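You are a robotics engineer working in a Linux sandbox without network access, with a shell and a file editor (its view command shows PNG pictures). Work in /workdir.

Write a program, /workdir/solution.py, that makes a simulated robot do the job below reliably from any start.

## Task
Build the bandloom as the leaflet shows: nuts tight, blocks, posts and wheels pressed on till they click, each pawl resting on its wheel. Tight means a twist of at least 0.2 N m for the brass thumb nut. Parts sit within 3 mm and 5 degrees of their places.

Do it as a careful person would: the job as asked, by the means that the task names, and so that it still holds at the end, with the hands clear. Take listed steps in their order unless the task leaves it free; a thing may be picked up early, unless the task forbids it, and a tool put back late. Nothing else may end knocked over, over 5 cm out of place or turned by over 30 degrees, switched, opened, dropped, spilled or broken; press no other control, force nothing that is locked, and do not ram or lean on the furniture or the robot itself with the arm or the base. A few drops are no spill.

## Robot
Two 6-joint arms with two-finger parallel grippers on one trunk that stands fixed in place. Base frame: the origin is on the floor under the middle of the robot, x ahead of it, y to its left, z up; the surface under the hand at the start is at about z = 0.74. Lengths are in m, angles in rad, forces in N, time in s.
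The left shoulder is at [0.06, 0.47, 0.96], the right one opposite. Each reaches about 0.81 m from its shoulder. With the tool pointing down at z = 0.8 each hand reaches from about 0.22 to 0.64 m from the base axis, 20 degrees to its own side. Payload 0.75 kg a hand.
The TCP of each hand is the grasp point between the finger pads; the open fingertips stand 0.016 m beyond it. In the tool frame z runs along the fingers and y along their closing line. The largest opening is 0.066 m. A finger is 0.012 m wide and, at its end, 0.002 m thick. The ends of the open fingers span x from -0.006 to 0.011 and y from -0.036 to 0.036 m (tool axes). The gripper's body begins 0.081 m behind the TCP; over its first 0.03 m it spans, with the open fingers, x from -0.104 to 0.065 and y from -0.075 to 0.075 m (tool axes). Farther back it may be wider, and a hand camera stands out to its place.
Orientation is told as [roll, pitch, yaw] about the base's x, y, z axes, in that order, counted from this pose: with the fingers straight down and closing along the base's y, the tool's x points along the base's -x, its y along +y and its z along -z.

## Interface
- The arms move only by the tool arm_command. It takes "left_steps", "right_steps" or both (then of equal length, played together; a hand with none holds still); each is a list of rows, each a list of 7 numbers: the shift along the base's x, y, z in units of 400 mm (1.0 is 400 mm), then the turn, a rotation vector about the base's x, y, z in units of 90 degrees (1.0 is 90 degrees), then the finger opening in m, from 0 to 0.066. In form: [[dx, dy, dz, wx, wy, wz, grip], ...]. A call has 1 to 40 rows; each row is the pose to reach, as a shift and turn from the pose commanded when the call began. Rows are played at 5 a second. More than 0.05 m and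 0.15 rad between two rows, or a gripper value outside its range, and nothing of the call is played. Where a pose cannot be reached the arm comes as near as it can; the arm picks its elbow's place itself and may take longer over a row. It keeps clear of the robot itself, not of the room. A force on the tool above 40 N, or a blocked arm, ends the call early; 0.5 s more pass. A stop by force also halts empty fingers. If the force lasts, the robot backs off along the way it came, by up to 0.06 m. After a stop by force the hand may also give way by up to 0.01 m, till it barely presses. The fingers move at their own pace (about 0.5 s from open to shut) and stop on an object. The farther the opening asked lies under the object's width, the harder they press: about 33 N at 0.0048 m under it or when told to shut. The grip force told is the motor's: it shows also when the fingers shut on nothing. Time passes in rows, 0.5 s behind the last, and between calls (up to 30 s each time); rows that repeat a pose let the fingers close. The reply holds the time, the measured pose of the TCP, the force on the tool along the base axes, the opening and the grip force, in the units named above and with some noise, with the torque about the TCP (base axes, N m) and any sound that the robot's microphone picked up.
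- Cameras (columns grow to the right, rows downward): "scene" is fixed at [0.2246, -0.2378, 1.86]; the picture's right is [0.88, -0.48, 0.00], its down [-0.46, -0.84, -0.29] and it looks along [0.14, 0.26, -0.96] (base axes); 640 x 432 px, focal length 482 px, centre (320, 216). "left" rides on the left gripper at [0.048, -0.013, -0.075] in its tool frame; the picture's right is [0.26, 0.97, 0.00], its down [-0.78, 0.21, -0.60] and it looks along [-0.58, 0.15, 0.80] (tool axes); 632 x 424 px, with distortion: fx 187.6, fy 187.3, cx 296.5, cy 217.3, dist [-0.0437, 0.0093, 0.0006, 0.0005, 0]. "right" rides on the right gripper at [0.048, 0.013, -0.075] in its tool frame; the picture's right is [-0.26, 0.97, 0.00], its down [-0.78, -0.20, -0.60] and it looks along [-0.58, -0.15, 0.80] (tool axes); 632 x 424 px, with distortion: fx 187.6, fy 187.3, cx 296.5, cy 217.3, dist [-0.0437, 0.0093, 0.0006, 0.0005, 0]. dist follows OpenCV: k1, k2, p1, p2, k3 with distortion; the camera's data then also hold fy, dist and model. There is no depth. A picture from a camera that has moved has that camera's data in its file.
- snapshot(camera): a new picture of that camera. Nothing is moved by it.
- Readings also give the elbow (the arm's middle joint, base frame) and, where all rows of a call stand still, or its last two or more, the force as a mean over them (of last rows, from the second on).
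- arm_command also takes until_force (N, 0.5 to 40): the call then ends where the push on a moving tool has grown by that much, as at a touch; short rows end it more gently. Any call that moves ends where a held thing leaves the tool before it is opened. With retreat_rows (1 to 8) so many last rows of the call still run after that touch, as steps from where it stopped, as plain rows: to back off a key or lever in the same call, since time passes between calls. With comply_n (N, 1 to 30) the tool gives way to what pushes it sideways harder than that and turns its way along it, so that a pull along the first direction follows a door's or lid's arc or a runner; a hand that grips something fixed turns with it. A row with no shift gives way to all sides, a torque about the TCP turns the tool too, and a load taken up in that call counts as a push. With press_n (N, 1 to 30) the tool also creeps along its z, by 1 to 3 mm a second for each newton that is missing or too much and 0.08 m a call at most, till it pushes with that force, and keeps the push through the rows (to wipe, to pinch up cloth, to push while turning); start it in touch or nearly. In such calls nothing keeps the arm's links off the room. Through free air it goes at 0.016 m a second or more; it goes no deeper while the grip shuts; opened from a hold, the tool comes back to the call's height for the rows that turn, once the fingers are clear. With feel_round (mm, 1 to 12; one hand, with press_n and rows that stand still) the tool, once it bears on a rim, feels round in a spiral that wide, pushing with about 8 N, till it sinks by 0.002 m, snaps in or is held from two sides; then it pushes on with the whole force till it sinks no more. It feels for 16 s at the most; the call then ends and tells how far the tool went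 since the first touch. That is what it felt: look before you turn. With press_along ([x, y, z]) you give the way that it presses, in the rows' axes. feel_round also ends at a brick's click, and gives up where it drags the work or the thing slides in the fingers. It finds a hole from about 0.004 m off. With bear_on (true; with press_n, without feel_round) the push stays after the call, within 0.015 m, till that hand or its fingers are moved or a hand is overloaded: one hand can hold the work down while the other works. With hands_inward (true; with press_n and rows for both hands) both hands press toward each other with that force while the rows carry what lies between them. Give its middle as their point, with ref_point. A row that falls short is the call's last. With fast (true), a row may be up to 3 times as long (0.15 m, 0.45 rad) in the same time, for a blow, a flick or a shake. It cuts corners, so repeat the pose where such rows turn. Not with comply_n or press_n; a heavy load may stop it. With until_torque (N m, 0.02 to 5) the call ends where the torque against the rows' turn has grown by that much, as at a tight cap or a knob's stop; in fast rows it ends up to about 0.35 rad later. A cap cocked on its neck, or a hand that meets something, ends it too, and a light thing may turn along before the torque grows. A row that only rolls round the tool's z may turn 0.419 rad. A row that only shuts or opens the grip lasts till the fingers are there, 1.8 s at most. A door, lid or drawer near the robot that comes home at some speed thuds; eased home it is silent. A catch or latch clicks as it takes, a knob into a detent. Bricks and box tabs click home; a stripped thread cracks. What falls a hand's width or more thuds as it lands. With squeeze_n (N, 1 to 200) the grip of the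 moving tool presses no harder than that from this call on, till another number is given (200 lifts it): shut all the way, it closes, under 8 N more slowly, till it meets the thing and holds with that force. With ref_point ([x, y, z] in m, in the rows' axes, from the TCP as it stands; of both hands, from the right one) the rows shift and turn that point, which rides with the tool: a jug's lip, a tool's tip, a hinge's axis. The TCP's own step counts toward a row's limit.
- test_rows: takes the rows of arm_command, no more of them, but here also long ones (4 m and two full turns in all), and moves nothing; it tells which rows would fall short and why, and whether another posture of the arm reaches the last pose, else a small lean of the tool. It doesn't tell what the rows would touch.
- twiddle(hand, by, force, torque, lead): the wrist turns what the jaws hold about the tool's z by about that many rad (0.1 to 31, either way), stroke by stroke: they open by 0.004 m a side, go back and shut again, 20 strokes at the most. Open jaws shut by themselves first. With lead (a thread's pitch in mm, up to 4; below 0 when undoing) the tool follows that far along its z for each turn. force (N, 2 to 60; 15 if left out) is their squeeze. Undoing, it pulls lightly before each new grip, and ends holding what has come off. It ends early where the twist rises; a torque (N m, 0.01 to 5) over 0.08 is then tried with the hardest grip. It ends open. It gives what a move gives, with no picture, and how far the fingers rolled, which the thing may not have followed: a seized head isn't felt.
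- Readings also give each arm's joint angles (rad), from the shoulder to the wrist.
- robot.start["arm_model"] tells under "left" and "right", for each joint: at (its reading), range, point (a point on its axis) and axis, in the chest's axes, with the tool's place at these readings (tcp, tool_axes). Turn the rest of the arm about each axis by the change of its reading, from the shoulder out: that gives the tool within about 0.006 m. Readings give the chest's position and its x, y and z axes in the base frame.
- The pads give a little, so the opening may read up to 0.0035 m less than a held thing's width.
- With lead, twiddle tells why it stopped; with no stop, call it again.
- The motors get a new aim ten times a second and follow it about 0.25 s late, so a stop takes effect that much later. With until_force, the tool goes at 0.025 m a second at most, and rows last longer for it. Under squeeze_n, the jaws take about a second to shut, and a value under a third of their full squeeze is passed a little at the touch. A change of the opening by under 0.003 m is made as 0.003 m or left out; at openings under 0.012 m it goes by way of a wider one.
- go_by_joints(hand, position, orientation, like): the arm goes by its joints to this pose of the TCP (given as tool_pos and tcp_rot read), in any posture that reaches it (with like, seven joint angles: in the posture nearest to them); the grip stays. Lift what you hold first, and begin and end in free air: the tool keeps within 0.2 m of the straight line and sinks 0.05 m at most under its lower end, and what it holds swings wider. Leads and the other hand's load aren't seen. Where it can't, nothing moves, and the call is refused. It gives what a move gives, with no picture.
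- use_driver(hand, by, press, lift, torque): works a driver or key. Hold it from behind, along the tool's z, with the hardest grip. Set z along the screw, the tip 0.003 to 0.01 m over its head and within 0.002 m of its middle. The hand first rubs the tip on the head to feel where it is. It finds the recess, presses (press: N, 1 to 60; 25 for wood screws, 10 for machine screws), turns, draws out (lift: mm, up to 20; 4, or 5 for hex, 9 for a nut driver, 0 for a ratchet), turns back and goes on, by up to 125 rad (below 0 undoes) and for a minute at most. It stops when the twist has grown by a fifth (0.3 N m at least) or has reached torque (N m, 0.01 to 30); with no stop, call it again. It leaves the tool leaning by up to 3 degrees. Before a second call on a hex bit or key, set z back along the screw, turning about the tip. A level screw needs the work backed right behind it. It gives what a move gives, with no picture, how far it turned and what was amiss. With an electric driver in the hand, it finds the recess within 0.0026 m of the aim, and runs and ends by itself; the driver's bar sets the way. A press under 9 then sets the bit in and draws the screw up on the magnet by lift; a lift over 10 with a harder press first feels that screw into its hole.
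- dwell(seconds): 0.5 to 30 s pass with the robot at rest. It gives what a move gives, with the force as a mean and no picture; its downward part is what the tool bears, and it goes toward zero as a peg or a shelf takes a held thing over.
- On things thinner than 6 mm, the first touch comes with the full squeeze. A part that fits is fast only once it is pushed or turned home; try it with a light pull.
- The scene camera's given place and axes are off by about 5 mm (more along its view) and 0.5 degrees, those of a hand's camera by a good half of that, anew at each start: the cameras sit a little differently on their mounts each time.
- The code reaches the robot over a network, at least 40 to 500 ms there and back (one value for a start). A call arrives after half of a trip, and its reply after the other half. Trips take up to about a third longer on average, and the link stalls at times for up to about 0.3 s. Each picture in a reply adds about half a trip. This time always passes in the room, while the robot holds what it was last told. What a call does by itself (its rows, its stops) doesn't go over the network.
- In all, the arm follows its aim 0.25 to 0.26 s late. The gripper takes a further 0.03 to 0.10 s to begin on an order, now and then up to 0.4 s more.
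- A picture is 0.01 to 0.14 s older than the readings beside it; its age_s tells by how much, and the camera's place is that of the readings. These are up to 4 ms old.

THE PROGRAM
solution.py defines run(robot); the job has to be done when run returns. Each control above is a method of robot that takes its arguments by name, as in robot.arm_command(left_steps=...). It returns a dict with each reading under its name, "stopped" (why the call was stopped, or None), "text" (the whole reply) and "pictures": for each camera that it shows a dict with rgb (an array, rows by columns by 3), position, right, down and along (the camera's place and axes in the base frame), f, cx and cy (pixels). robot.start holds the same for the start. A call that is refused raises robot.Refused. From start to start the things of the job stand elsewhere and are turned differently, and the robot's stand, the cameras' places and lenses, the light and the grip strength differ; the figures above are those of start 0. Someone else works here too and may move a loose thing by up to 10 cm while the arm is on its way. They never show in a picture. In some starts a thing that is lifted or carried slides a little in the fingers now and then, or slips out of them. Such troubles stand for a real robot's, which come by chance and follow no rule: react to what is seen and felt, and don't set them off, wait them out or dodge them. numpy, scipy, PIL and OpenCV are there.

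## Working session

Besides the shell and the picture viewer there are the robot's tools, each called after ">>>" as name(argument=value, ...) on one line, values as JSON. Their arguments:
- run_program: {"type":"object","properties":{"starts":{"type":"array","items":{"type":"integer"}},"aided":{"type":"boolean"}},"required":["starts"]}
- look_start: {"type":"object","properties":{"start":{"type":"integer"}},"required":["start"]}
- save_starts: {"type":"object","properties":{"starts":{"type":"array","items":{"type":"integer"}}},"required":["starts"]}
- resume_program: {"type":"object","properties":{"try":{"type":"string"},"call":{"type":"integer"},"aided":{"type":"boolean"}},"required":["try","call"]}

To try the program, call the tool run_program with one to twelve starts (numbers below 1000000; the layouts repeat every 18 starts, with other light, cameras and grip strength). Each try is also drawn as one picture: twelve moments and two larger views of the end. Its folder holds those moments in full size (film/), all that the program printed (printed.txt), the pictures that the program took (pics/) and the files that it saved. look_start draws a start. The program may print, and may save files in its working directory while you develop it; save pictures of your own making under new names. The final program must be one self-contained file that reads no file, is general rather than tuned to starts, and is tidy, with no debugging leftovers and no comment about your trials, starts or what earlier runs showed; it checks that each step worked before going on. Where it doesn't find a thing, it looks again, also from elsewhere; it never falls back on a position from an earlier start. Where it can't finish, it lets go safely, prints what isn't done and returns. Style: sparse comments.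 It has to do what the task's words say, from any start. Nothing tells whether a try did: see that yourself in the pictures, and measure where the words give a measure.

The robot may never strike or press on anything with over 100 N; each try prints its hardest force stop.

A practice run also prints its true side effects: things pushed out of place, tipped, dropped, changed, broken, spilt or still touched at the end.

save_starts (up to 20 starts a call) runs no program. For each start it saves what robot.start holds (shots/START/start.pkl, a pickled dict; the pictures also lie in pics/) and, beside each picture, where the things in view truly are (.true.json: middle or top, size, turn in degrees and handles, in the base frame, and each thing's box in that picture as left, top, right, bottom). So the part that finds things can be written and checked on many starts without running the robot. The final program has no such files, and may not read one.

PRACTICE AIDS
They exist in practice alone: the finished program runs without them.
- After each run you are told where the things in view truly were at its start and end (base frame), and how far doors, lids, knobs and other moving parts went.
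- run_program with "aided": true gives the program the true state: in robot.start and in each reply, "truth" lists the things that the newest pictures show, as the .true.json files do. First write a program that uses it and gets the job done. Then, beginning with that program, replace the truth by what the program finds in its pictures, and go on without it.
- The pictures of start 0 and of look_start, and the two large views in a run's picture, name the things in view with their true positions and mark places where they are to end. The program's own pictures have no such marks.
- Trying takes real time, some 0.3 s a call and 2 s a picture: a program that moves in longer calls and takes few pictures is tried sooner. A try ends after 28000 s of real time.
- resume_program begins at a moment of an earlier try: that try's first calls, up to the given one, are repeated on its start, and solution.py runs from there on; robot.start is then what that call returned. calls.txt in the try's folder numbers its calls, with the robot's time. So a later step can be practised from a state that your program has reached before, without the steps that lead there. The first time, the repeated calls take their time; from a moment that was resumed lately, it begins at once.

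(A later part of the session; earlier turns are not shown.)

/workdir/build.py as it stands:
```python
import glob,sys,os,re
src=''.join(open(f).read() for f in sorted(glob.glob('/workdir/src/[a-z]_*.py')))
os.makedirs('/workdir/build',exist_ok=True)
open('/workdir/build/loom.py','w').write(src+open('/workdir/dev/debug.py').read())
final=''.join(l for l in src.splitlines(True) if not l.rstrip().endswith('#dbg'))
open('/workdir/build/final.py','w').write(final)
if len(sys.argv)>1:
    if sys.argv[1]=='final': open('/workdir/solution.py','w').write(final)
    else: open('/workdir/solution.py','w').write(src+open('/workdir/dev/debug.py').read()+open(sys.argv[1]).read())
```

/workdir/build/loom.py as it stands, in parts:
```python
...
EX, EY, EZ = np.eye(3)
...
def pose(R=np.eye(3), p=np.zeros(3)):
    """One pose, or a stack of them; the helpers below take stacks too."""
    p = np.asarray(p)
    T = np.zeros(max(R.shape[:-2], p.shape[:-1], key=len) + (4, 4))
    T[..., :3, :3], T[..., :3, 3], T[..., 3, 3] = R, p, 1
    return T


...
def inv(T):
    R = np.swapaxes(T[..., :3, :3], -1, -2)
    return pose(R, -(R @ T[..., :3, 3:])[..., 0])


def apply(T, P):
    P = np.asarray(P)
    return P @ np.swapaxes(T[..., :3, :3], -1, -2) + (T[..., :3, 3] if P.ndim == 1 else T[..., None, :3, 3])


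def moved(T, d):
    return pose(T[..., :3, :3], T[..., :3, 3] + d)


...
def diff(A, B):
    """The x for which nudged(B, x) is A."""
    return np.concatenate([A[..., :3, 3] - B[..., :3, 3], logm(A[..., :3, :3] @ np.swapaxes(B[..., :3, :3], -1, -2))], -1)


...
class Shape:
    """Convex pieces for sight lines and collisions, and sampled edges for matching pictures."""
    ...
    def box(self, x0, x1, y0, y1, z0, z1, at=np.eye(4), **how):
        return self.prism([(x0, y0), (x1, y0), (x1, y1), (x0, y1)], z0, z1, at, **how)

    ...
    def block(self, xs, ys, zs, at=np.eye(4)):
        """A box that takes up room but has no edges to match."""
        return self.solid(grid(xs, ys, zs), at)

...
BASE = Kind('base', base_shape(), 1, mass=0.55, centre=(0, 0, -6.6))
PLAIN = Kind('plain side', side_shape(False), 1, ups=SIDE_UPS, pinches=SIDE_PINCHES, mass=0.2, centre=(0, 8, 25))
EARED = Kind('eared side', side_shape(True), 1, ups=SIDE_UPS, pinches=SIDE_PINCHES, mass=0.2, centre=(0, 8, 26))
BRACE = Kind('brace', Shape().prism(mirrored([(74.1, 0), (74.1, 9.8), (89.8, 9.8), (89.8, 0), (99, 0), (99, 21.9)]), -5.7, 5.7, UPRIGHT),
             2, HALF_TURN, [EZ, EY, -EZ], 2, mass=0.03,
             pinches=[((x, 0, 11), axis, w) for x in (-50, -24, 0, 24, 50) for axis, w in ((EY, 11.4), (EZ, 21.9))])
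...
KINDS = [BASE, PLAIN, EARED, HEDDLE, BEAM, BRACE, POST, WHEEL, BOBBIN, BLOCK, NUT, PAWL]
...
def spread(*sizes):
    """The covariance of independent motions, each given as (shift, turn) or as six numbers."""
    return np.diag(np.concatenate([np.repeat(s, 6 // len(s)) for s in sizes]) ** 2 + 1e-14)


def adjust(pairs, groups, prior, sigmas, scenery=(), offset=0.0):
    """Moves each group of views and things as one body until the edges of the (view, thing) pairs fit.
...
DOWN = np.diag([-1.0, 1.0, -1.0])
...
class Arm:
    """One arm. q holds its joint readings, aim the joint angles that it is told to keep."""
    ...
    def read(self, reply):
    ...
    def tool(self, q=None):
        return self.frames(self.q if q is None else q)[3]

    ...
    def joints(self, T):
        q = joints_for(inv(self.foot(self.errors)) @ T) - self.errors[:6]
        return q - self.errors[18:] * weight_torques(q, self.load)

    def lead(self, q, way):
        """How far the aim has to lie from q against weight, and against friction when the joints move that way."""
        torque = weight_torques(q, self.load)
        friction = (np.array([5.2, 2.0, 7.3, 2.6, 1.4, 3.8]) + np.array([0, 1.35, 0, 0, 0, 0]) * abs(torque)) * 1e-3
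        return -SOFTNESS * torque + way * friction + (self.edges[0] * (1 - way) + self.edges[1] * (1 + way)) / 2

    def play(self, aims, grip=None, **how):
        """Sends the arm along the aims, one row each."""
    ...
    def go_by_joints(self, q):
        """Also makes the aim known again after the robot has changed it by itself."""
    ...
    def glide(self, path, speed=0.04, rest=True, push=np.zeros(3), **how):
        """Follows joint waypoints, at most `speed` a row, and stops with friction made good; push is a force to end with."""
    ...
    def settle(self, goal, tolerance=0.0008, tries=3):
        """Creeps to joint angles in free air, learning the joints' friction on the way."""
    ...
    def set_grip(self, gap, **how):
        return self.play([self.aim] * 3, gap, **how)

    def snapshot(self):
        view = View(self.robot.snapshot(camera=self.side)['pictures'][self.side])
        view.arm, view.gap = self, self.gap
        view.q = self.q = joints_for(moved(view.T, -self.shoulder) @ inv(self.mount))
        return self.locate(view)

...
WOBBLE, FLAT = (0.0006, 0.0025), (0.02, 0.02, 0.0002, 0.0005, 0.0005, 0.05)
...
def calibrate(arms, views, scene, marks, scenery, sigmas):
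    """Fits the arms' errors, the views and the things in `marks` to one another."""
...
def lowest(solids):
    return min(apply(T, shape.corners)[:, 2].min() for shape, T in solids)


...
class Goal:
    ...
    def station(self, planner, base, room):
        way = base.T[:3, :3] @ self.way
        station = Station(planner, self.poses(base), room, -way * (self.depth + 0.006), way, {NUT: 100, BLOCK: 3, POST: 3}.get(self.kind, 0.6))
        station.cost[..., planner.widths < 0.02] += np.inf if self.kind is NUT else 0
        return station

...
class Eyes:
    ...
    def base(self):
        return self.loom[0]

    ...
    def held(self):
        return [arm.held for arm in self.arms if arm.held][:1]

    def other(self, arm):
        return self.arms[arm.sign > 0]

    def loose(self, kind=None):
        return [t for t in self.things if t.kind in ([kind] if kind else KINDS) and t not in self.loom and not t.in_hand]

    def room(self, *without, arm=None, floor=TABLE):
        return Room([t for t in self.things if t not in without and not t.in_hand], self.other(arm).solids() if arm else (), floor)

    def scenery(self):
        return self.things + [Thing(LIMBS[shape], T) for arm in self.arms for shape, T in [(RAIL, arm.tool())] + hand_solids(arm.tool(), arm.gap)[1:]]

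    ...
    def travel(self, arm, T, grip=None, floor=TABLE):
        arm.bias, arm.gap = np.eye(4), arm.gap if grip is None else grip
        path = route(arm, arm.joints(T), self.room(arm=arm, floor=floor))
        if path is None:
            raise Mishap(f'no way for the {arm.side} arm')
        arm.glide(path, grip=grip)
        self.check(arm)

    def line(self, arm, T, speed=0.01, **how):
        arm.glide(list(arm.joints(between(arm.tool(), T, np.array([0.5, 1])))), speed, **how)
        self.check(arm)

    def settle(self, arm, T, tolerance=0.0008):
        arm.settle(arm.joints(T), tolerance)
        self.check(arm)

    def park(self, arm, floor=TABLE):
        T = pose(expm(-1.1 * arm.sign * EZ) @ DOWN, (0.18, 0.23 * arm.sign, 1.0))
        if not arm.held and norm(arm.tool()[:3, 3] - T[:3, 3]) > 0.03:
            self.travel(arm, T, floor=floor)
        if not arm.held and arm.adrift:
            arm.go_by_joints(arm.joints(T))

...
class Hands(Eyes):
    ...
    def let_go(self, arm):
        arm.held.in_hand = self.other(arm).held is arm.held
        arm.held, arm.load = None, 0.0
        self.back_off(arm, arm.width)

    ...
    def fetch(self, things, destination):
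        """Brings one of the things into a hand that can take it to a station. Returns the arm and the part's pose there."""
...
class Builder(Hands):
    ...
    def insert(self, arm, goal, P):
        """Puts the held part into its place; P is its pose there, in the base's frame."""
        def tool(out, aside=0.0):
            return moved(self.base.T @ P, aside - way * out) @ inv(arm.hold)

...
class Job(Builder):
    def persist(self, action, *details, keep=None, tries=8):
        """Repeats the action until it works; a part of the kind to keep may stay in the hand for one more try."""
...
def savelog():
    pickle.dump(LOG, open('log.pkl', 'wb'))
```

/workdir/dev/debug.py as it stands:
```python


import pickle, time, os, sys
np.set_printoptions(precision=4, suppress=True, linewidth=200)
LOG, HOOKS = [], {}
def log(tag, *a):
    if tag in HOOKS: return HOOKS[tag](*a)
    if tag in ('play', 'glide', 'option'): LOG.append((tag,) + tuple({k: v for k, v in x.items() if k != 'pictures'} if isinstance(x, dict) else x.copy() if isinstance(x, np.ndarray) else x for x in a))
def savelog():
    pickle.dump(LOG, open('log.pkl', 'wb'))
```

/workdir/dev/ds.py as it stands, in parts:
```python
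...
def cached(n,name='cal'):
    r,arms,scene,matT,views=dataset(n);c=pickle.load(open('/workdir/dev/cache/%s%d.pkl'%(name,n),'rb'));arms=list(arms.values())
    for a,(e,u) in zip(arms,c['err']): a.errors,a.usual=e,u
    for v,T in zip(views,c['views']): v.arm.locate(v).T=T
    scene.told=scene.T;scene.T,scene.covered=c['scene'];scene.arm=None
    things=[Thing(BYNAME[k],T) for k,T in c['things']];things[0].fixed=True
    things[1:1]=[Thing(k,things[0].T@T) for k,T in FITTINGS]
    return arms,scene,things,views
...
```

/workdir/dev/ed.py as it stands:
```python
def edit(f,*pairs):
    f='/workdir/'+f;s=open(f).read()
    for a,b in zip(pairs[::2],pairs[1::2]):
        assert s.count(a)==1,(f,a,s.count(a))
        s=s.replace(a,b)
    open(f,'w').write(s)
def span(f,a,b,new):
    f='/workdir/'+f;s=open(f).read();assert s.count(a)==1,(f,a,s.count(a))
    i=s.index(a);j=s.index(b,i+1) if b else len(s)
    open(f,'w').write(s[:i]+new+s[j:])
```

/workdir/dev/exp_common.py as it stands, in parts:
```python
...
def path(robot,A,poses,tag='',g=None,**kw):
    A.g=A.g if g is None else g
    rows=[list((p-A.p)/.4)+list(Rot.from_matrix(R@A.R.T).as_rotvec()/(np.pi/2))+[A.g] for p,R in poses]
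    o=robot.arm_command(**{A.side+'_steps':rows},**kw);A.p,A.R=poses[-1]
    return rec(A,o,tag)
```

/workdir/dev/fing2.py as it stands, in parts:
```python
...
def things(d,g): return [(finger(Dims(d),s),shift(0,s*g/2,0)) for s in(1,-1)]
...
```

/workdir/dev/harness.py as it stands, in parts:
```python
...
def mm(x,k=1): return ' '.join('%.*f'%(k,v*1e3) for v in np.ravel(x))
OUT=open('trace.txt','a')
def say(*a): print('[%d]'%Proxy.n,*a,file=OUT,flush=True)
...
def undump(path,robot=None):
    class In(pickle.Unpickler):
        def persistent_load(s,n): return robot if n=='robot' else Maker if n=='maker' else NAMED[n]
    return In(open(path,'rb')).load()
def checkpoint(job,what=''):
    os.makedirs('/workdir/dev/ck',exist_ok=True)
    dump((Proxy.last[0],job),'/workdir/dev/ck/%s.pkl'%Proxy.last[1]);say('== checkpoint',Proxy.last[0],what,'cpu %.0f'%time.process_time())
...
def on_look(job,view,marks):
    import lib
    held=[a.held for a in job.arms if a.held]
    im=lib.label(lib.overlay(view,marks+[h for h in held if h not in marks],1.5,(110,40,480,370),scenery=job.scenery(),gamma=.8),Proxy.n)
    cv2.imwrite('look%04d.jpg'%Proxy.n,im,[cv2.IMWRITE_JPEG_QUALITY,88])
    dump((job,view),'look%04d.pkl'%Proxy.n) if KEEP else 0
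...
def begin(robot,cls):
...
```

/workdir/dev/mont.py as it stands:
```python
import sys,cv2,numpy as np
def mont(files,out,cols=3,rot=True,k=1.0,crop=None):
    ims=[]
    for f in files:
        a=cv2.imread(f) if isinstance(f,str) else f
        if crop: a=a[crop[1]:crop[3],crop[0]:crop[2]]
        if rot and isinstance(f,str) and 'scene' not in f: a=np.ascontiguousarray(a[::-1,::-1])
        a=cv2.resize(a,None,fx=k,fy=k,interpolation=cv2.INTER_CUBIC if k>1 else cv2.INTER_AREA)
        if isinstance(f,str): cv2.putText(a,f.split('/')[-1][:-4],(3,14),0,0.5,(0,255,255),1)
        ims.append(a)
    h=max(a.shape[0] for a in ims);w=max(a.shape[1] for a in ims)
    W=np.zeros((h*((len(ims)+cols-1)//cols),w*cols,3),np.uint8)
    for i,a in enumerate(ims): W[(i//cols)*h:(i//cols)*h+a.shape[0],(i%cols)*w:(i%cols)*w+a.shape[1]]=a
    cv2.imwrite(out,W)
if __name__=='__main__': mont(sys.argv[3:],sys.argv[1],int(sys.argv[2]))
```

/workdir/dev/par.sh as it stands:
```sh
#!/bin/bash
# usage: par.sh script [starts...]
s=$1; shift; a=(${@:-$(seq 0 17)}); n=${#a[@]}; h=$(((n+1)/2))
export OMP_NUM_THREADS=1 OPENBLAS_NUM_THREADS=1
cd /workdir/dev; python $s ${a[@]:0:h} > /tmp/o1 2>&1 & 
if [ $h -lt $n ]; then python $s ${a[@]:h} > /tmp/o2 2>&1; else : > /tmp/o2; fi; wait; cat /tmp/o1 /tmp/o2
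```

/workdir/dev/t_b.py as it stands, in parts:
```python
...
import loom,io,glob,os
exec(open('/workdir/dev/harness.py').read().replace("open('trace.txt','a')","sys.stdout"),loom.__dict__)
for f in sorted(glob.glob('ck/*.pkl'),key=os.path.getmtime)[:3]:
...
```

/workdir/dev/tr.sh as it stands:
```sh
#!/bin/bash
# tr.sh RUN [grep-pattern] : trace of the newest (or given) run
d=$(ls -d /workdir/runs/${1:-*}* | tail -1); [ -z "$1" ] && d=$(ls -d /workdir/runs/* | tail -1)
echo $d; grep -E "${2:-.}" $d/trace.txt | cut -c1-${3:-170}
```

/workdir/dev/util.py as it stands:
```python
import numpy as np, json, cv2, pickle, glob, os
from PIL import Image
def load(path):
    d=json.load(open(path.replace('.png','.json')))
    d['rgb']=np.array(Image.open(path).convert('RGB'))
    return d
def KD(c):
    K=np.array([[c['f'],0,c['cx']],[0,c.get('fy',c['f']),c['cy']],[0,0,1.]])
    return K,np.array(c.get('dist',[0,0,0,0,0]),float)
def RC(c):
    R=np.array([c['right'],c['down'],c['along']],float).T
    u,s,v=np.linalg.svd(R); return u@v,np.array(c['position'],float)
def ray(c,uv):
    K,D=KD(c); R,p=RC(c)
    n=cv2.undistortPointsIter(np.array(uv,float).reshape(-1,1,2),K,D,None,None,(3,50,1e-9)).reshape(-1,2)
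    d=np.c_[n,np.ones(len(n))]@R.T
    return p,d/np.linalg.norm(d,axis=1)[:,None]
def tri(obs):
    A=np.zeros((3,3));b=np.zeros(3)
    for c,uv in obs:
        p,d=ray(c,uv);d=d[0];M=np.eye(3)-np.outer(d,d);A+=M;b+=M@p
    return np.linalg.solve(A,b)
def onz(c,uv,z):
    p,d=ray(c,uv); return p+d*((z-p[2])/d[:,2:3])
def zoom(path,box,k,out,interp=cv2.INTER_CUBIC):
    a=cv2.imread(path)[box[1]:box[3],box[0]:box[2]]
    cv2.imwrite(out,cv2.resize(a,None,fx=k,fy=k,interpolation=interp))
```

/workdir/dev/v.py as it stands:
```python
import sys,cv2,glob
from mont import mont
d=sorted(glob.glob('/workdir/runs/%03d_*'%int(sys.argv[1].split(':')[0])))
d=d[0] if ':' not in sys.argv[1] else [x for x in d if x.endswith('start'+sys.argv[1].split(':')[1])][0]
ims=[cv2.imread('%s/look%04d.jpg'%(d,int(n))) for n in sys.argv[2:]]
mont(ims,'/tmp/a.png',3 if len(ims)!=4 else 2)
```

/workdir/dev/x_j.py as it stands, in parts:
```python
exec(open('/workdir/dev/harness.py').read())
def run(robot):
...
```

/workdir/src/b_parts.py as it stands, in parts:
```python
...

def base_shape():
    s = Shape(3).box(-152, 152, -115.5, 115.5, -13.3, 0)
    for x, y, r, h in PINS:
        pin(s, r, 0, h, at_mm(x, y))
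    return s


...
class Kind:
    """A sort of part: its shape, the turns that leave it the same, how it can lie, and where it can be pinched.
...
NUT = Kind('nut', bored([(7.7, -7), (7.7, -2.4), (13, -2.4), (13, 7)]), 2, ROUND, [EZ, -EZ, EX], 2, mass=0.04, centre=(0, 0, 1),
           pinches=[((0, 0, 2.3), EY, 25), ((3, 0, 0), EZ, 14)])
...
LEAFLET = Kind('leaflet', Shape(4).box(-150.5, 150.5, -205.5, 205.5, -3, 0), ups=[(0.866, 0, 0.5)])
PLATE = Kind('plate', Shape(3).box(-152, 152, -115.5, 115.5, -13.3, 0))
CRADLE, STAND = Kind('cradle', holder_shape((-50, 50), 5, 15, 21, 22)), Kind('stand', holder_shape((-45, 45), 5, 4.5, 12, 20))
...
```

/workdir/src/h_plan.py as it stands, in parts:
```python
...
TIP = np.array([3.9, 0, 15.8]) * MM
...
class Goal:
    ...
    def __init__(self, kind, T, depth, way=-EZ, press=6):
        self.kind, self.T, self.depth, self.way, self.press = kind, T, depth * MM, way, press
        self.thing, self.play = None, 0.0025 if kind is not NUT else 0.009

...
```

View /tmp/a.png

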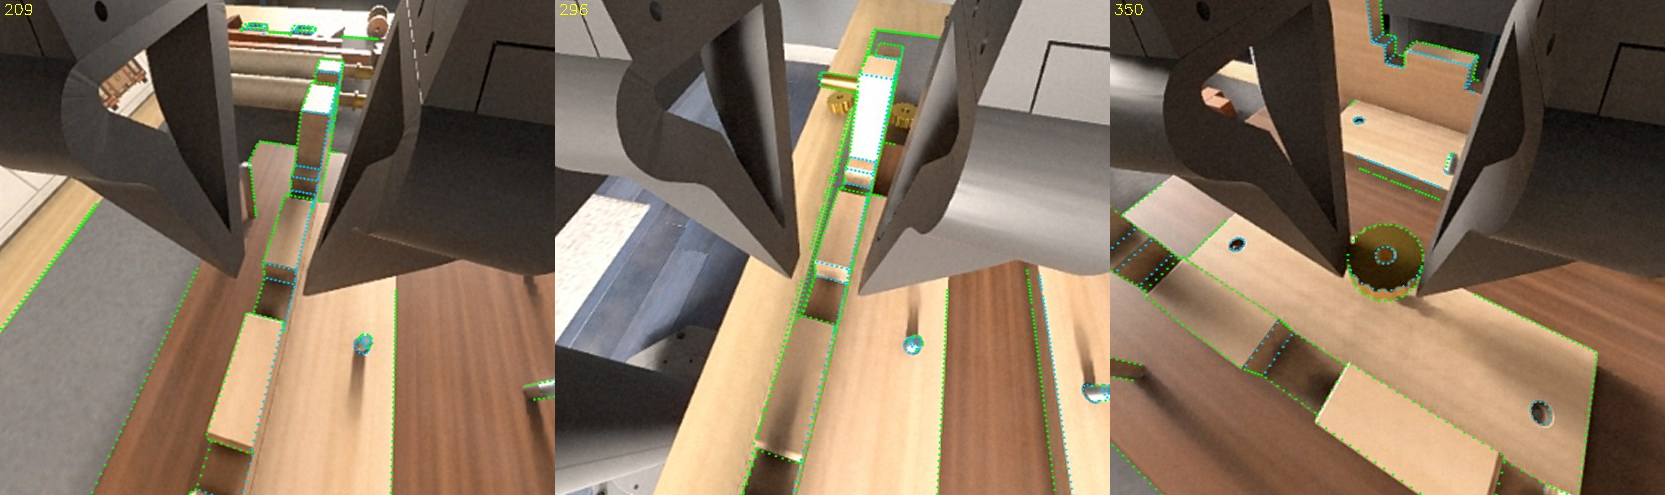

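```bash
cd /workdir/dev; cat ../src/e_calibrate.py; cat > ck.py <<'EOF'
from lib import *
import loom,io,glob,os
exec(open('/workdir/dev/harness.py').read().replace("open('trace.txt','a')","sys.stdout"),loom.__dict__)
from loom import *
def look(run,n):
    d=glob.glob('/workdir/runs/%03d_*'%int(str(run).split(':')[0]));d=d[0] if ':' not in str(run) else [x for x in d if x.endswith('start'+run.split(':')[1])][0]
    return loom.undump('%s/look%04d.pkl'%(d,n))
mm=loom.mm
EOF
python - <<'EOF'
from ck import *
for n in (141,209,296,350):
    job,v=look(27,n);print(job.base.T[:3,3],job.things[0].T[:3,3],job.base.T[2,:3])
import pickle
s=pickle.load(open('state.pkl','rb'));print(type(s),list(s)[:10] if isinstance(s,dict) else len(s))
EOF
grep -n "def base" -A8 param_parts.py | head -30
```

```text
# ---------------------------------------------------------------- calibration

WOBBLE, FLAT = (0.0006, 0.0025), (0.02, 0.02, 0.0002, 0.0005, 0.0005, 0.05)


def tones(rgb):
    """Redness against blue and against green, and brightness."""
    r, g, b = np.moveaxis(np.log(rgb + np.float32(8)), -1, 0)
    return np.stack([r - b, r - g, (r + g + b) / 3], -1)


def find_slab(scene, kind, level, middle, reach, yaws, inward, slide=0.0):
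    """The flat rectangular thing near `middle` whose tones step by `inward` across its rim."""
    tone, (a, b, _) = cv2.blur(tones(scene.rgb) @ np.float32(inward), (3, 3)), kind.shape.hi - kind.shape.middle
    s = np.linspace(-0.95, 0.95, 14)[:, None]
    normal = np.repeat([EX, -EX, EY, -EY], len(s), 0)
    rim = kind.shape.middle + normal * (a, b, 0) + np.concatenate([s * b * EY] * 2 + [s * a * EX] * 2)
    best = np.r_[middle, np.mean(yaws)]
    for span, step, width in ((np.r_[reach, np.ptp(yaws) / 2], (0.012, 0.012, 0.04), 0.012), ((0.012, 0.012, 0.04), (0.002, 0.002, 0.006), 0.004)):
        options = best + grid(*[np.arange(-r, r + d / 2, d) for r, d in zip(span, step)])
        T = kind.resting(kind.ups[0], options[:, 2], options[:, :2], level).astype(np.float32)
        inner, outer = (scene.project(apply(T, np.float32(rim + normal * d))) for d in (-width, width))
        score = (np.tanh(sample(tone, inner) - sample(tone, outer)) * ~scene.covered.ravel()[scene.cells(inner)]).mean(1)
        best = options[np.argmax(score)]
    poses = kind.resting(kind.ups[0], best[2], best[:2], level) @ pose(p=grid([0], np.arange(-slide, slide + 0.005, 0.01), [0]))
    shifts = grid(*[np.arange(-0.004, 0.0041, 0.002)] * 2, [0])
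    i, j = best_of(edge_scores(scene, kind.shape, poses, shifts, 1, 400))
    thing = Thing(kind, moved(poses[i], shifts[j]))
    adjust([(scene, thing)], [[thing]], spread((0.005, 0.005, 0, 0, 0, 0.02)), (2, 1.5, 1))
    return thing


def fit_mount(arm, views):
    """Finds how the camera sits on the hand from the fingers in its pictures."""
    copies, pairs, score = [copy.copy(v) for v in views if v.gap > 0.06][:4], [], 0
    places, shifts = grid(*[np.arange(-0.009, 0.01, 0.003)] * 3), grid(*[(-0.001, 0, 0.001)] * 3)
    for v in copies:
        v.T, v.covered, v.maps = arm.mount, np.zeros_like(v.covered), {}
        for shape, T in hand_solids(np.eye(4), v.gap)[1:]:
            pairs.append((v, Thing(LIMBS[shape], T)))
            score += edge_scores(v, shape, moved(T, places), shifts, 3, 60)
    i, j = best_of(score)
    for v in copies:
        v.T = moved(arm.mount, -places[i] - shifts[j])
    adjust(pairs, [copies], spread((0.003, 0.004)), (5, 4, 3, 3, 2, 2, 1.5, 1.5, 1))
    arm.errors[12:18] = arm.usual[12:18] = diff(copies[0].T, arm.mount)


def sensitivity(arm, views):
    """How the views' poses change with each of the arm's errors."""
    q = np.array([v.q for v in views])
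    T = arm.camera(q)
    return np.stack([diff(arm.camera(q, arm.errors + d), T).ravel() * 1e4 for d in np.eye(len(SPREAD)) * 1e-4], 1)


def align_roughly(arm, views, scene, mat, base):
    """Fits the arm's errors so that its pictures, laid out on the table, are like the scene camera's."""
    cell, shape = 0.006, (72, 176)
    ground = apply(mat.T, (grid(*map(np.arange, shape), [0]) - (35.5, 87.5, 0)) * cell)
    ground[:, 2] = level_at([mat, base], ground)
    model, known = tones(sample(scene.rgb, scene.project(ground))), scene.open_to(ground)
    loose = SPREAD + 0.015 * np.isin(np.arange(len(SPREAD)), (6, 7, 11))
    for blur in (4, 4, 4, 3, 3, 3, 2, 2, 2, 1.4, 1.4, 1, 1, 1):
        H, b = np.diag(loose ** -2), (arm.usual - arm.errors) / loose ** 2
        for v, J in zip(views, sensitivity(arm, views).reshape(len(views), 6, -1)):
            v.T = arm.camera(v.q)
            ray = ground - v.T[:3, 3]
            seen = (known & v.open_to(ground) & (unit(ray) @ v.T[:3, 2] > 0.35)) * unit(ray)[:, 2] ** 2
            layers = np.c_[tones(sample(v.rgb, v.project(ground))), model, np.ones(len(ground))] * seen[:, None]
            layers = cv2.GaussianBlur(layers.reshape(shape + (7,)).astype(np.float32), (0, 0), blur)
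            layers = layers[..., :6] / (layers[..., 6:] + 1e-6)
            layers -= np.average(layers.reshape(-1, 6), 0, seen + 1e-9)
            layers *= np.tile((1, 1, 0.6), 2) / np.sqrt(np.average(layers.reshape(-1, 6) ** 2, 0, seen + 1e-9) + 1e-4)
            i = np.flatnonzero(seen)[::3]
            slope = np.stack(np.gradient(layers[..., :3] + layers[..., 3:], 2 * cell, axis=(0, 1)), -1).reshape(-1, 3, 2)[i] @ mat.T[:3, :2].T
            slope[..., 2] = -(slope * ray[i, None]).sum(-1) / ray[i, 2:]
            A = np.concatenate([slope, np.cross(ray[i, None], slope)], -1).reshape(-1, 6)
            r = (layers[..., :3] - layers[..., 3:]).reshape(-1, 3)[i]
            w = np.repeat(seen[i] / (0.15 + (r * r).sum(1)), 3) * 0.3 / blur ** 2
            H += J.T @ (A.T * w) @ A @ J
            b += J.T @ A.T @ (w * r.ravel())
        arm.errors += 1.3 * np.linalg.solve(H, b)
    for v in views:
        v.T = arm.camera(v.q)


def calibrate(arms, views, scene, marks, scenery, sigmas):
    """Fits the arms' errors, the views and the things in `marks` to one another."""
    owned = [[v for v in views if v.arm is arm] for arm in arms]
    models = [sensitivity(arm, own) for arm, own in zip(arms, owned)]
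    priors = [(J * SPREAD ** 2) @ J.T + spread(*[WOBBLE] * len(own)) for J, own in zip(models, owned)]
    offsets = [np.concatenate([diff(v.T, arm.camera(v.q)) for v in own]) + J @ (arm.errors - arm.usual)
               for arm, own, J in zip(arms, owned, models)]
    prior = block_diag(*priors, spread((0.006, 0.01), *[FLAT if t.kind in (SHEET, PLATE, BASE) else (0.004, 0.05) for t in marks]))
    offset = np.concatenate(offsets + [diff(scene.T, scene.told), np.zeros(6 * len(marks))])
    views = sum(owned, []) + [scene]
    pairs = [(v, t) for v in views for t in marks if t.kind in (SHEET, PLATE, BASE) or norm(t.centre - v.T[:3, 3]) < 0.15 + 2 * t.shape.radius or v is scene]
    x, _, fits = adjust(pairs, [[member] for member in views + marks], prior, sigmas, scenery, offset)
    for arm, J, C, part in zip(arms, models, priors, np.split(x, np.cumsum([len(J) for J in models]))):
        arm.errors = arm.usual + SPREAD ** 2 * (J.T @ np.linalg.solve(C, part))
    return fits
[0.4562 0.1146 0.7622] [0.4934 0.0784 0.7483] [ 0.0006 -0.0008  1.    ]
[0.443  0.1123 0.7622] [0.4934 0.0784 0.7483] [0.0045 0.002  1.    ]
[0.4431 0.1158 0.7626] [0.4934 0.0784 0.7483] [-0.0005  0.0014  1.    ]
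[0.443  0.1143 0.7629] [0.4934 0.0784 0.7483] [0.0024 0.0025 1.    ]
<class 'tuple'> 3
13:def base_shape(D):
14-    s = Shape(3).box(-152, 152, -115.5, 115.5, -D.bt, 0)
15-    for y in (D.mid + D.dow, D.mid - D.dow):
16-        for x in (-D.dx, D.dx):
17-            s.lathe([(D.dr, 0), (D.dr, D.dh - 1), (D.dr - 1, D.dh)], at_mm(x, y))
18-    for y in (D.mid + D.stud, D.mid - D.stud):
19-        s.lathe([(D.sr, 0), (D.sr, D.sh - 1), (D.sr - 1, D.sh)], at_mm(0, y))
20-    return s.lathe([(D.pr, 0), (D.pr, D.ph - 1), (D.pr - 1, D.ph)], at_mm(D.px, D.py)).done()
21-
```

```bash
cd /workdir/dev; cat ds.py | head -40; cat > t_z.py <<'EOF'
from ds import *
import loom
for n in map(int,sys.argv[1:]):
    arms,scene,things,views=cached(n,'found');base=next(t for t in things if t.kind is BASE);mat=things[0]
    views=[v for v in views if v.arm]
    marks=[mat,base]+[t for t in things if t.kind in KINDS[1:] and t.fit>.52]
    old=loom.spread
    def sp(*a):
        a=list(a)
        if len(a)>3 and a[1]==FLAT: a[2]=(.02,.02,.004,.0005,.0005,.05)
        return old(*a)
    loom.spread=sp
    z0=base.T[2,3]-mat.T[2,3]
    for k in range(2): calibrate(arms,views,scene,marks,things,(2,1.5,1.2,1))
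    loom.spread=old
    print(n,'%.1f -> %.1f'%(z0*1e3,1e3*(base.T[2,3]-mat.T[2,3])),'mat %.4f'%mat.T[2,3],[(t.kind.name[:3],round(1e3*(lowest([t.solid])-mat.T[2,3]),1)) for t in marks if t.kind in (PLAIN,EARED,BRACE)])
EOF
./par.sh t_z.py 0 1 2 3 4 5
```

```text
from lib import *
def folder(n): return '/workdir/runs/%s_start%d'%('015' if n==1 else '016' if n<10 else '017',n)
class FakeRobot:
    class Refused(Exception): pass
    def __init__(s,start): s.start=start
def asview(d):
    v=View.__new__(View);v.__dict__.update(d);v.maps={};return v
def dataset(n):
    d=pickle.load(open(folder(n)+'/data.pkl','rb'));robot=FakeRobot(d['start'])
    arms={s:Arm(robot,s) for s in ('left','right')}
    views=[asview(v) for v in d['views']]
    for v in views: v.arm=arms[v.arm]
    return robot,arms,asview(d['scene']),d['mat'],views
def store(n,arms,scene,things,views,name='cal'):
    os.makedirs('/workdir/dev/cache',exist_ok=True)
    pickle.dump(dict(err=[(a.errors,a.usual) for a in arms],scene=(scene.T,scene.covered),things=[(t.kind.name,t.T) for t in things],views=[v.T for v in views]),open('/workdir/dev/cache/%s%d.pkl'%(name,n),'wb'))
BYNAME={k.name:k for k in KINDS+[SHEET,LEAFLET]}
def cached(n,name='cal'):
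    r,arms,scene,matT,views=dataset(n);c=pickle.load(open('/workdir/dev/cache/%s%d.pkl'%(name,n),'rb'));arms=list(arms.values())
    for a,(e,u) in zip(arms,c['err']): a.errors,a.usual=e,u
    for v,T in zip(views,c['views']): v.arm.locate(v).T=T
    scene.told=scene.T;scene.T,scene.covered=c['scene'];scene.arm=None
    things=[Thing(BYNAME[k],T) for k,T in c['things']];things[0].fixed=True
    things[1:1]=[Thing(k,things[0].T@T) for k,T in FITTINGS]
    return arms,scene,things,views
NAMES={'base':BASE,'eared':EARED,'plain':PLAIN,'heddle':HEDDLE,'beam':BEAM,'brace':BRACE,'post':POST,'wheel':WHEEL,'bobbin':BOBBIN,'block':BLOCK,'nut':NUT,'pawl':PAWL}
def kindof(name): return next((k for w,k in NAMES.items() if w in name),None)
def alltruth(n):
    out=[]
    for c in ('scene','left','right'):
        for t in json.load(open('/workdir/shots/%d/pics/000_%s.true.json'%(n%18,c)))['things']:
            if not any(o['name']==t['name'] and o['centre']==t['centre'] for o in out): out.append(t)
    return out
0 14.7 -> 14.8 mat 0.7482 [('bra', np.float64(-0.4)), ('bra', np.float64(-0.3)), ('ear', np.float64(-0.6)), ('pla', np.float64(-0.8))]
1 14.7 -> 14.8 mat 0.7484 [('bra', np.float64(-0.4)), ('pla', np.float64(-1.3)), ('bra', np.float64(-0.4)), ('ear', np.float64(-9.7))]
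2 14.7 -> 14.9 mat 0.7483 [('bra', np.float64(-0.0)), ('bra', np.float64(-0.1)), ('ear', np.float64(-0.3)), ('pla', np.float64(-0.6))]
3 14.6 -> 14.6 mat 0.7483 [('pla', np.float64(-0.4)), ('bra', np.float64(0.1)), ('bra', np.float64(-0.2)), ('ear', np.float64(0.0))]
4 15.0 -> 15.1 mat 0.7482 [('ear', np.float64(-1.1)), ('bra', np.float64(0.4)), ('pla', np.float64(-1.1)), ('bra', np.float64(0.2))]
5 14.4 -> 14.5 mat 0.7485 [('bra', np.float64(-0.4)), ('pla', np.float64(-0.7)), ('ear', np.float64(-0.6)), ('bra', np.float64(-9.0))]
```

```bash
cd /workdir; cat > /tmp/e.py <<'EOF'
import sys; sys.path.insert(0,'dev')
from ed import *
edit('src/b_parts.py',"    s = Shape(3).box(-152, 152, -115.5, 115.5, -13.3, 0)\n","    s = plate_shape()\n",
"def base_shape():","def plate_shape():\n    return Shape(3).box(-152, 152, -115.5, 115.5, -13.3, 0).block((-145, 145), (-108, 108), (-14.8, -13))\n\n\ndef base_shape():",
"Kind('plate', Shape(3).box(-152, 152, -115.5, 115.5, -13.3, 0))","Kind('plate', plate_shape())")
edit('src/h_plan.py',"0.0025 if kind is not NUT else 0.009","0.0045 if kind is not NUT else 0.008")
edit('dev/harness.py',"[:400])","[:700])")
EOF
python /tmp/e.py; cat > dev/x_n.py <<'EOF'
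exec(open('/workdir/dev/harness.py').read())
def run(robot):
    job,resumed=begin(robot,Job);arm=job.arms[0];goal=job.steps[1][0]
    def st(w): say(w,mm(apply(inv(job.base.T@goal.T)@arm.tool(),TIP)),'q6 %.2f'%arm.q[5],'gap',mm(arm.gap),arm.force,'tilt',mm(arm.tool()[:2,2],0))
    try:
        st('start')
        for k in range(4):
            arm.read(job.robot.twiddle(hand='left',by=14,force=15,torque=0.3,lead=1.0));st('tw')
            v=arm.snapshot();on_look(job,v,job.loom)
    except Exception: say(traceback.format_exc()[-900:])
    savelog()
EOF
python build.py dev/x_n.py
```

```text
(no output)
```

>>> resume_program(try="027_start0", call=355)

```text
start 0: the program ran to its end; ended at 992 s after 8 calls; force stops 0; side effects: none; picture: runs/028_start0/film.png
truly, at the start (base frame, m): band loom base middle [0.53, 0.092, 0.779], turned -90.0 degrees; eared loom side middle [0.431, 0.501, 0.793], turned 174.0 degrees; plain loom side middle [0.495, 0.367, 0.786], turned 180.0 degrees; notched brace middle [0.559, -0.226, 0.76], turned 0.0 degrees; round warp beam middle [0.558, -0.109, 0.771], turned -90.0 degrees; notched brace middle [0.593, -0.264, 0.76], turned -4.0 degrees; round warp beam middle [0.558, -0.171, 0.771], turned -90.0 degrees; orange pawl middle [0.357, -0.269, 0.755], turned 180.0 degrees; orange pawl middle [0.394, -0.363, 0.752], turned -107.0 degrees; white rigid heddle middle [0.555, 0.289, 0.794], turned -90.0 degrees; yellow weft bobbin middle [0.444, -0.389, 0.755], turned 178.0 degrees; brass thumb nut middle [0.359, 0.233, 0.756], turned 171.0 degrees; brass thumb nut middle [0.311, 0.344, 0.749], turned 175.0 degrees; black ratchet wheel middle [0.313, 0.107, 0.762], turned 105.0 degrees; black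 ratchet wheel middle [0.334, -0.192, 0.763], turned -144.0 degrees; bearing block middle [0.38, -0.073, 0.756], turned 170.0 degrees
truly, at the end (base frame, m): band loom base middle [0.445, 0.118, 0.779], turned -93.0 degrees; eared loom side middle [0.359, 0.123, 0.809], turned -93.0 degrees; plain loom side middle [0.555, 0.091, 0.797], turned 63.0 degrees; notched brace middle [0.559, -0.226, 0.76], turned 0.0 degrees; round warp beam middle [0.558, -0.109, 0.771], turned -90.0 degrees; notched brace middle [0.594, -0.264, 0.76], turned -4.0 degrees; round warp beam middle [0.558, -0.171, 0.771], turned -90.0 degrees; orange pawl middle [0.357, -0.27, 0.755], turned 180.0 degrees; orange pawl middle [0.394, -0.363, 0.751], turned -107.0 degrees; white rigid heddle middle [0.555, 0.289, 0.794], turned -90.0 degrees; yellow weft bobbin middle [0.444, -0.389, 0.755], turned 178.0 degrees; brass thumb nut middle [0.465, 0.116, 0.788], turned 12.0 degrees; brass thumb nut middle [0.311, 0.344, 0.749], turned 175.0 degrees; black ratchet wheel middle [0.445, 0.607, 0.754], turned 178.0 degrees; black ratchet wheel middle [0.334, -0.192, 0.763], turned -144.0 degrees; bearing block middle [0.376, -0.078, 0.756], turned 0.0 degrees
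```

```bash
cd /workdir; dev/tr.sh "" . 700
```

```text
/workdir/runs/028_start0
[355] start -0.9 4.9 6.8 q6 2.19 gap 25.8 [-3.7  3.   6.4] tilt 39 10
[356]   >> twiddle the force on the tool changed by as much as was asked; the commanded pose is now the measured one stopped: the force on the tool changed by as much as was asked; the commanded pose is now the measured one / fingers rolled: 0.524 / strokes: 1
[356] tw 0.5 -1.9 -5.5 q6 3.05 gap 66.1 [-1.2  0.6 -2. ] tilt 22 54
[358]   >> twiddle  fingers rolled: 1.082 / strokes: 3
[358] tw -4.0 5.9 -12.6 q6 3.06 gap 65.7 [-2.   3.8  3.7] tilt 46 59
[360]   >> twiddle  fingers rolled: 0.052 / strokes: 3
[360] tw -0.1 3.9 -8.8 q6 2.93 gap 65.7 [-1.9  1.9  1.3] tilt 37 60
[362]   >> twiddle  fingers rolled: 0.89 / strokes: 2
[362] tw 3.6 6.5 3.0 q6 2.96 gap 65.7 [ 1.4 -0.4  0.5] tilt 35 73
```

```bash
cd /workdir/dev; python v.py 28 357 359 363; ls ../runs/028_start0/film; tail -12 ../runs/028_start0/calls.txt | cut -c1-200
```

```text
00_341s.png
01_378s.png
02_400s.png
03_446s.png
04_494s.png
05_550s.png
06_580s.png
07_646s.png
08_717s.png
09_858s.png
10_928s.png
11_992s.png
352 748.1 s arm_command
353 749.5 s arm_command
354 752.1 s arm_command
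355 754.7 s arm_command
356 788.7 s twiddle
357 788.8 s snapshot
358 858.2 s twiddle
359 858.3 s snapshot
360 928.2 s twiddle
361 928.3 s snapshot
362 991.7 s twiddle
363 991.8 s snapshot
```

View /tmp/a.png

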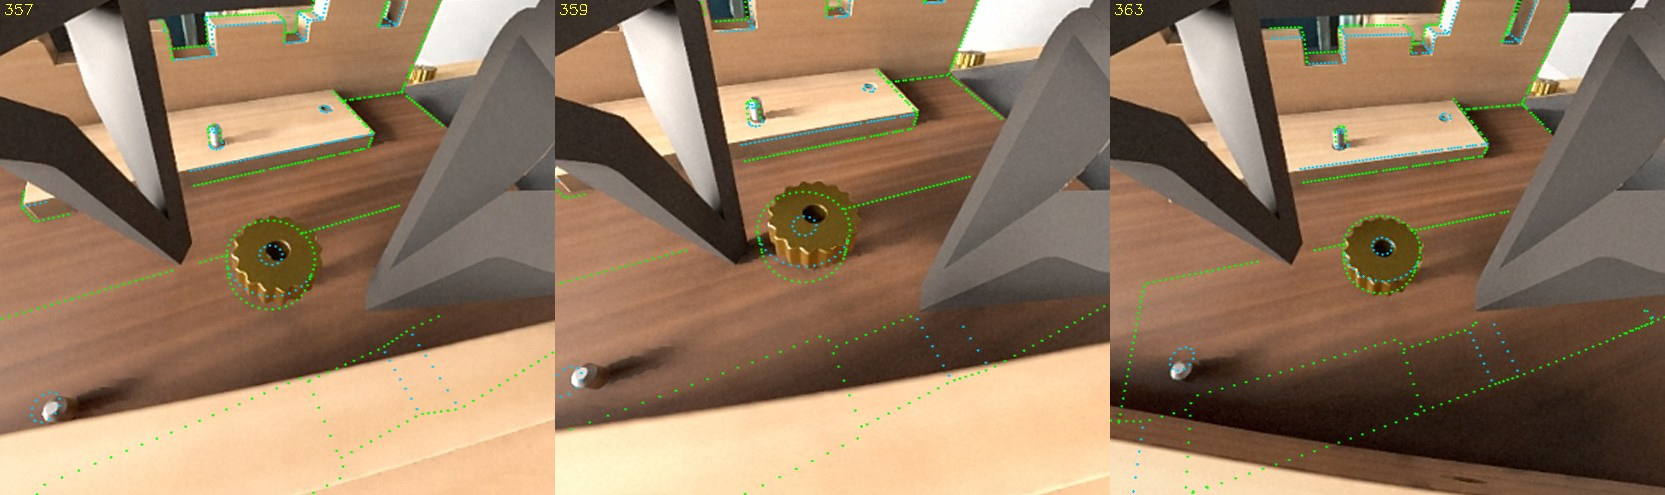

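View /workdir/runs/028_start0/film.png

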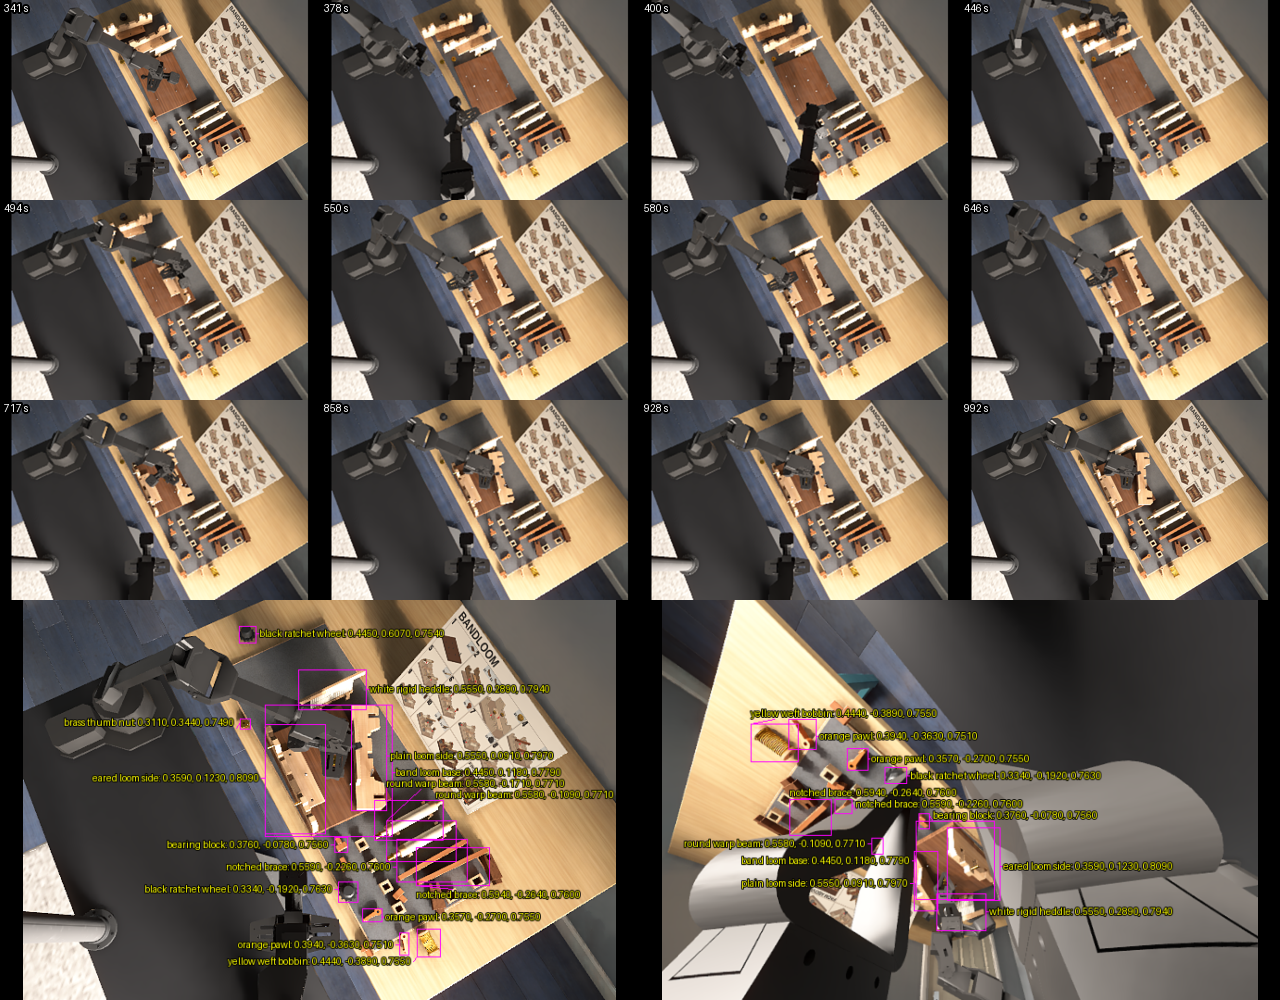

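```bash
cd /workdir/dev; ls ../runs/027_start0/film; python - <<'EOF'
import cv2,glob,numpy as np
from mont import mont
ims=[]
for r,ks in (('027',(5,6,7)),('028',(4,5,6))):
    fs=sorted(glob.glob('/workdir/runs/%s_start0/film/*'%r))
    for k in ks:
        im=cv2.imread(fs[k]);h,w=im.shape[:2];im=cv2.resize(im[int(h*.1):int(h*.65),int(w*.3):int(w*.72)],None,fx=1.5,fy=1.5);cv2.putText(im,r+fs[k][-9:],(5,20),0,.6,(0,255,255));ims.append(im)
mont(ims,'/tmp/a.png',3)
EOF
diff <(cut -d' ' -f1,2 ../runs/027_start0/calls.txt) <(cut -d' ' -f1,2 ../runs/028_start0/calls.txt) | head -8; sed -n '183,210p' ../runs/028_start0/calls.txt | tr '\n' ';'
```

```text
00_197s.png
01_234s.png
02_264s.png
03_317s.png
04_347s.png
05_394s.png
06_436s.png
07_502s.png
08_551s.png
09_646s.png
10_675s.png
11_754s.png
180,189c180,189
< 180 450.8
< 181 452.2
< 182 453.6
< 183 456.3
< 184 456.4
< 185 462.4
< 186 462.5
183 456.4 s arm_command;184 456.5 s snapshot;185 462.5 s arm_command;186 462.6 s snapshot;187 464.6 s arm_command;188 464.7 s snapshot;189 466.2 s arm_command;190 467.6 s arm_command;191 469.1 s arm_command;192 471.7 s arm_command;193 473.5 s arm_command;194 473.6 s snapshot;195 475.2 s arm_command;196 476.7 s arm_command;197 478.1 s arm_command;198 480.7 s arm_command;199 482.5 s arm_command;200 482.6 s snapshot;201 484.1 s arm_command;202 485.6 s arm_command;203 487.0 s arm_command;204 489.6 s arm_command;205 492.2 s arm_command;206 494.4 s arm_command;207 495.8 s arm_command;208 498.0 s arm_command;209 498.1 s snapshot;210 501.8 s arm_command;
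```

View /tmp/a.png

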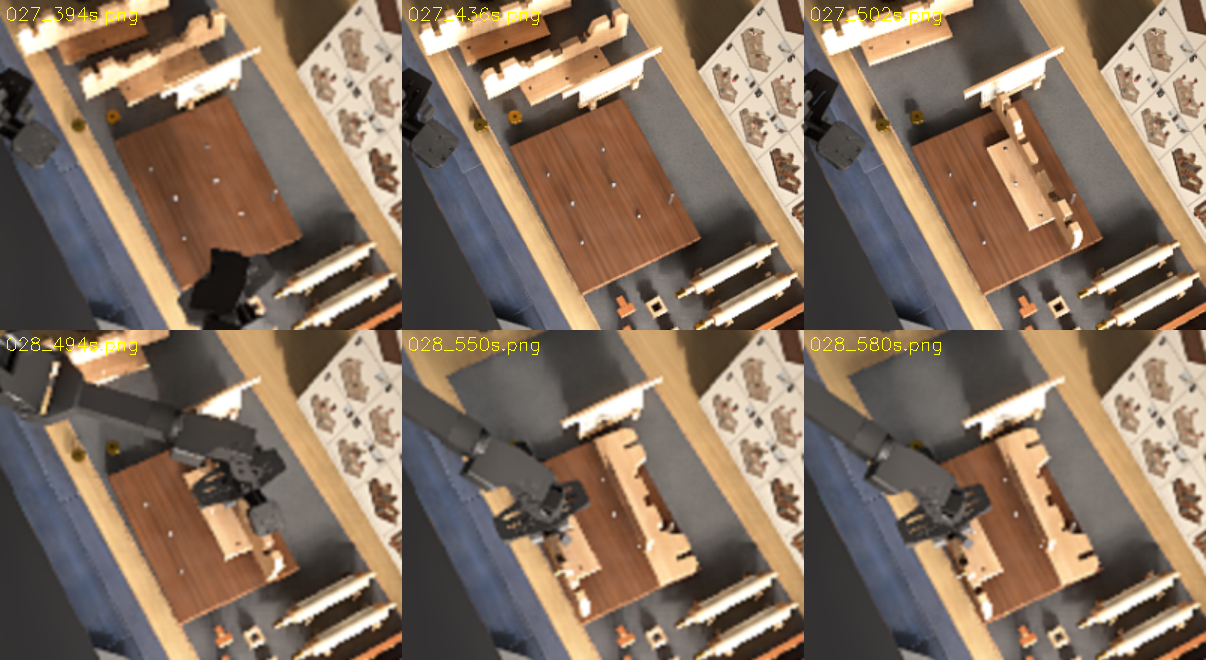

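```bash
cd /workdir; cat > dev/x_n.py <<'EOF'
exec(open('/workdir/dev/harness.py').read())
def insert(self, arm, goal, P):
    def tool(out): return moved(self.base.T @ P, - way * out) @ inv(arm.hold)
    def off(): return diff(inv(self.base.T) @ arm.held.T, P)
    def left(): return -off()[:3] @ goal.way
    way = self.base.T[:3, :3] @ goal.way
    self.park(self.other(arm));self.travel(arm, tool(goal.depth + 0.014));self.look(arm)
    self.line(arm, tool(goal.depth + 0.004), 0.005);self.look(arm)
    self.settle(arm, tool(goal.depth + 0.002), 0.0006);say('  hover', mm(off()))
    for k in range(3):
        r=self.robot.arm_command(**{arm.side+'_steps':[[0]*6+[0]]*2},press_n=8,feel_round=4,press_along=way.tolist())
        arm.read(r);arm.held.T=arm.tool()@arm.hold;say('  felt',mm(off()),arm.force,r['clock'])
        if k==0 and goal.kind is PLAIN: say(r['text'])
        r=self.robot.dwell(seconds=1);arm.read(r);arm.held.T=arm.tool()@arm.hold;say('  dwell',mm(off()),arm.force)
        if left()<goal.play: break
    arm.aim=arm.q+arm.lead(arm.q,0);arm.adrift=True;arm.stopped=None
    self.look(arm);say('  seen',mm(off()))
Job.insert=insert
def run(robot):
    job,resumed=begin(robot,Job);arm=job.arms[0]
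    def st(w): say(w,mm(apply(inv(job.base.T@goal.T)@arm.tool(),np.array([0,0,TIP[2]]))),'q6 %.2f lag %.0f'%(arm.q[5],1e3*(arm.aim[5]-arm.q[5])),'gap',mm(arm.gap),arm.force,'tq',arm.torque,'tilt',mm(arm.tool()[:2,2],0))
    rd=Arm.read
    def read(s,r): rd(s,r);s.torque=r[s.side+'_ft_torque'][2]
    Arm.read=read
    try:
        for goal in job.steps[0]: job.persist(job.place,goal,keep=goal.kind)
        goal=job.steps[1][0]
        def nut():
            arm,T=job.fetch(job.held or job.loose(NUT),lambda planner: goal.station(planner, job.base, job.room()))
            job.insert(arm,goal,inv(job.base.T)@T);checkpoint(job,'nut on')
        job.persist(nut,keep=NUT)
        thing=arm.held;job.let_go(arm);job.line(arm,moved(arm.tool(),.04*EZ));arm.go_by_joints(arm.q)
        for k in range(9):
            N=job.base.T@goal.T
            if k==0: thing.T=moved(N,.006*EZ)
            def at(z,q6):
                q=arm.joints(pose(DOWN,N[:3,3]+(z+TIP[2])*EZ));q[5]=q6;return q
            if k==0: arm.glide([at(.03,-2.8)],grip=.032);job.look(arm);N=job.base.T@goal.T
            v=arm.snapshot();adjust([(v,thing)],[[thing]],spread((.001,.001,.002,.01,.01,.01)),(3,2,1.5,1),job.scenery());on_look(job,v,job.loom+[thing]);h=(thing.T-N)[2,3];say('nut',mm((thing.T-N)[:3,3]))
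            arm.glide([at(h+.001,-2.8)],.004);arm.settle(at(h+.001,-2.8));st('down')
            arm.set_grip(0,squeeze_n=15);st('shut')
            for q6 in (0,2.8):
                a=arm.aim.copy();b=at(h+.001-.001*(q6+2.8)/2.8,q6);b=b+arm.lead(b,0)
                arm.play(list(np.linspace(a,b,22)[1:])+[b]*2,until_torque=.35);st('turn')
                if arm.stopped: break
            stopped=arm.stopped
            arm.set_grip(.032);arm.glide([at(h+.001,-2.8)])
            if stopped and k>3: break
        arm.glide([at(.04,-2.8)])
    except Exception: say(traceback.format_exc()[-900:])
    savelog()
EOF
python build.py dev/x_n.py
```

```text
(no output)
```

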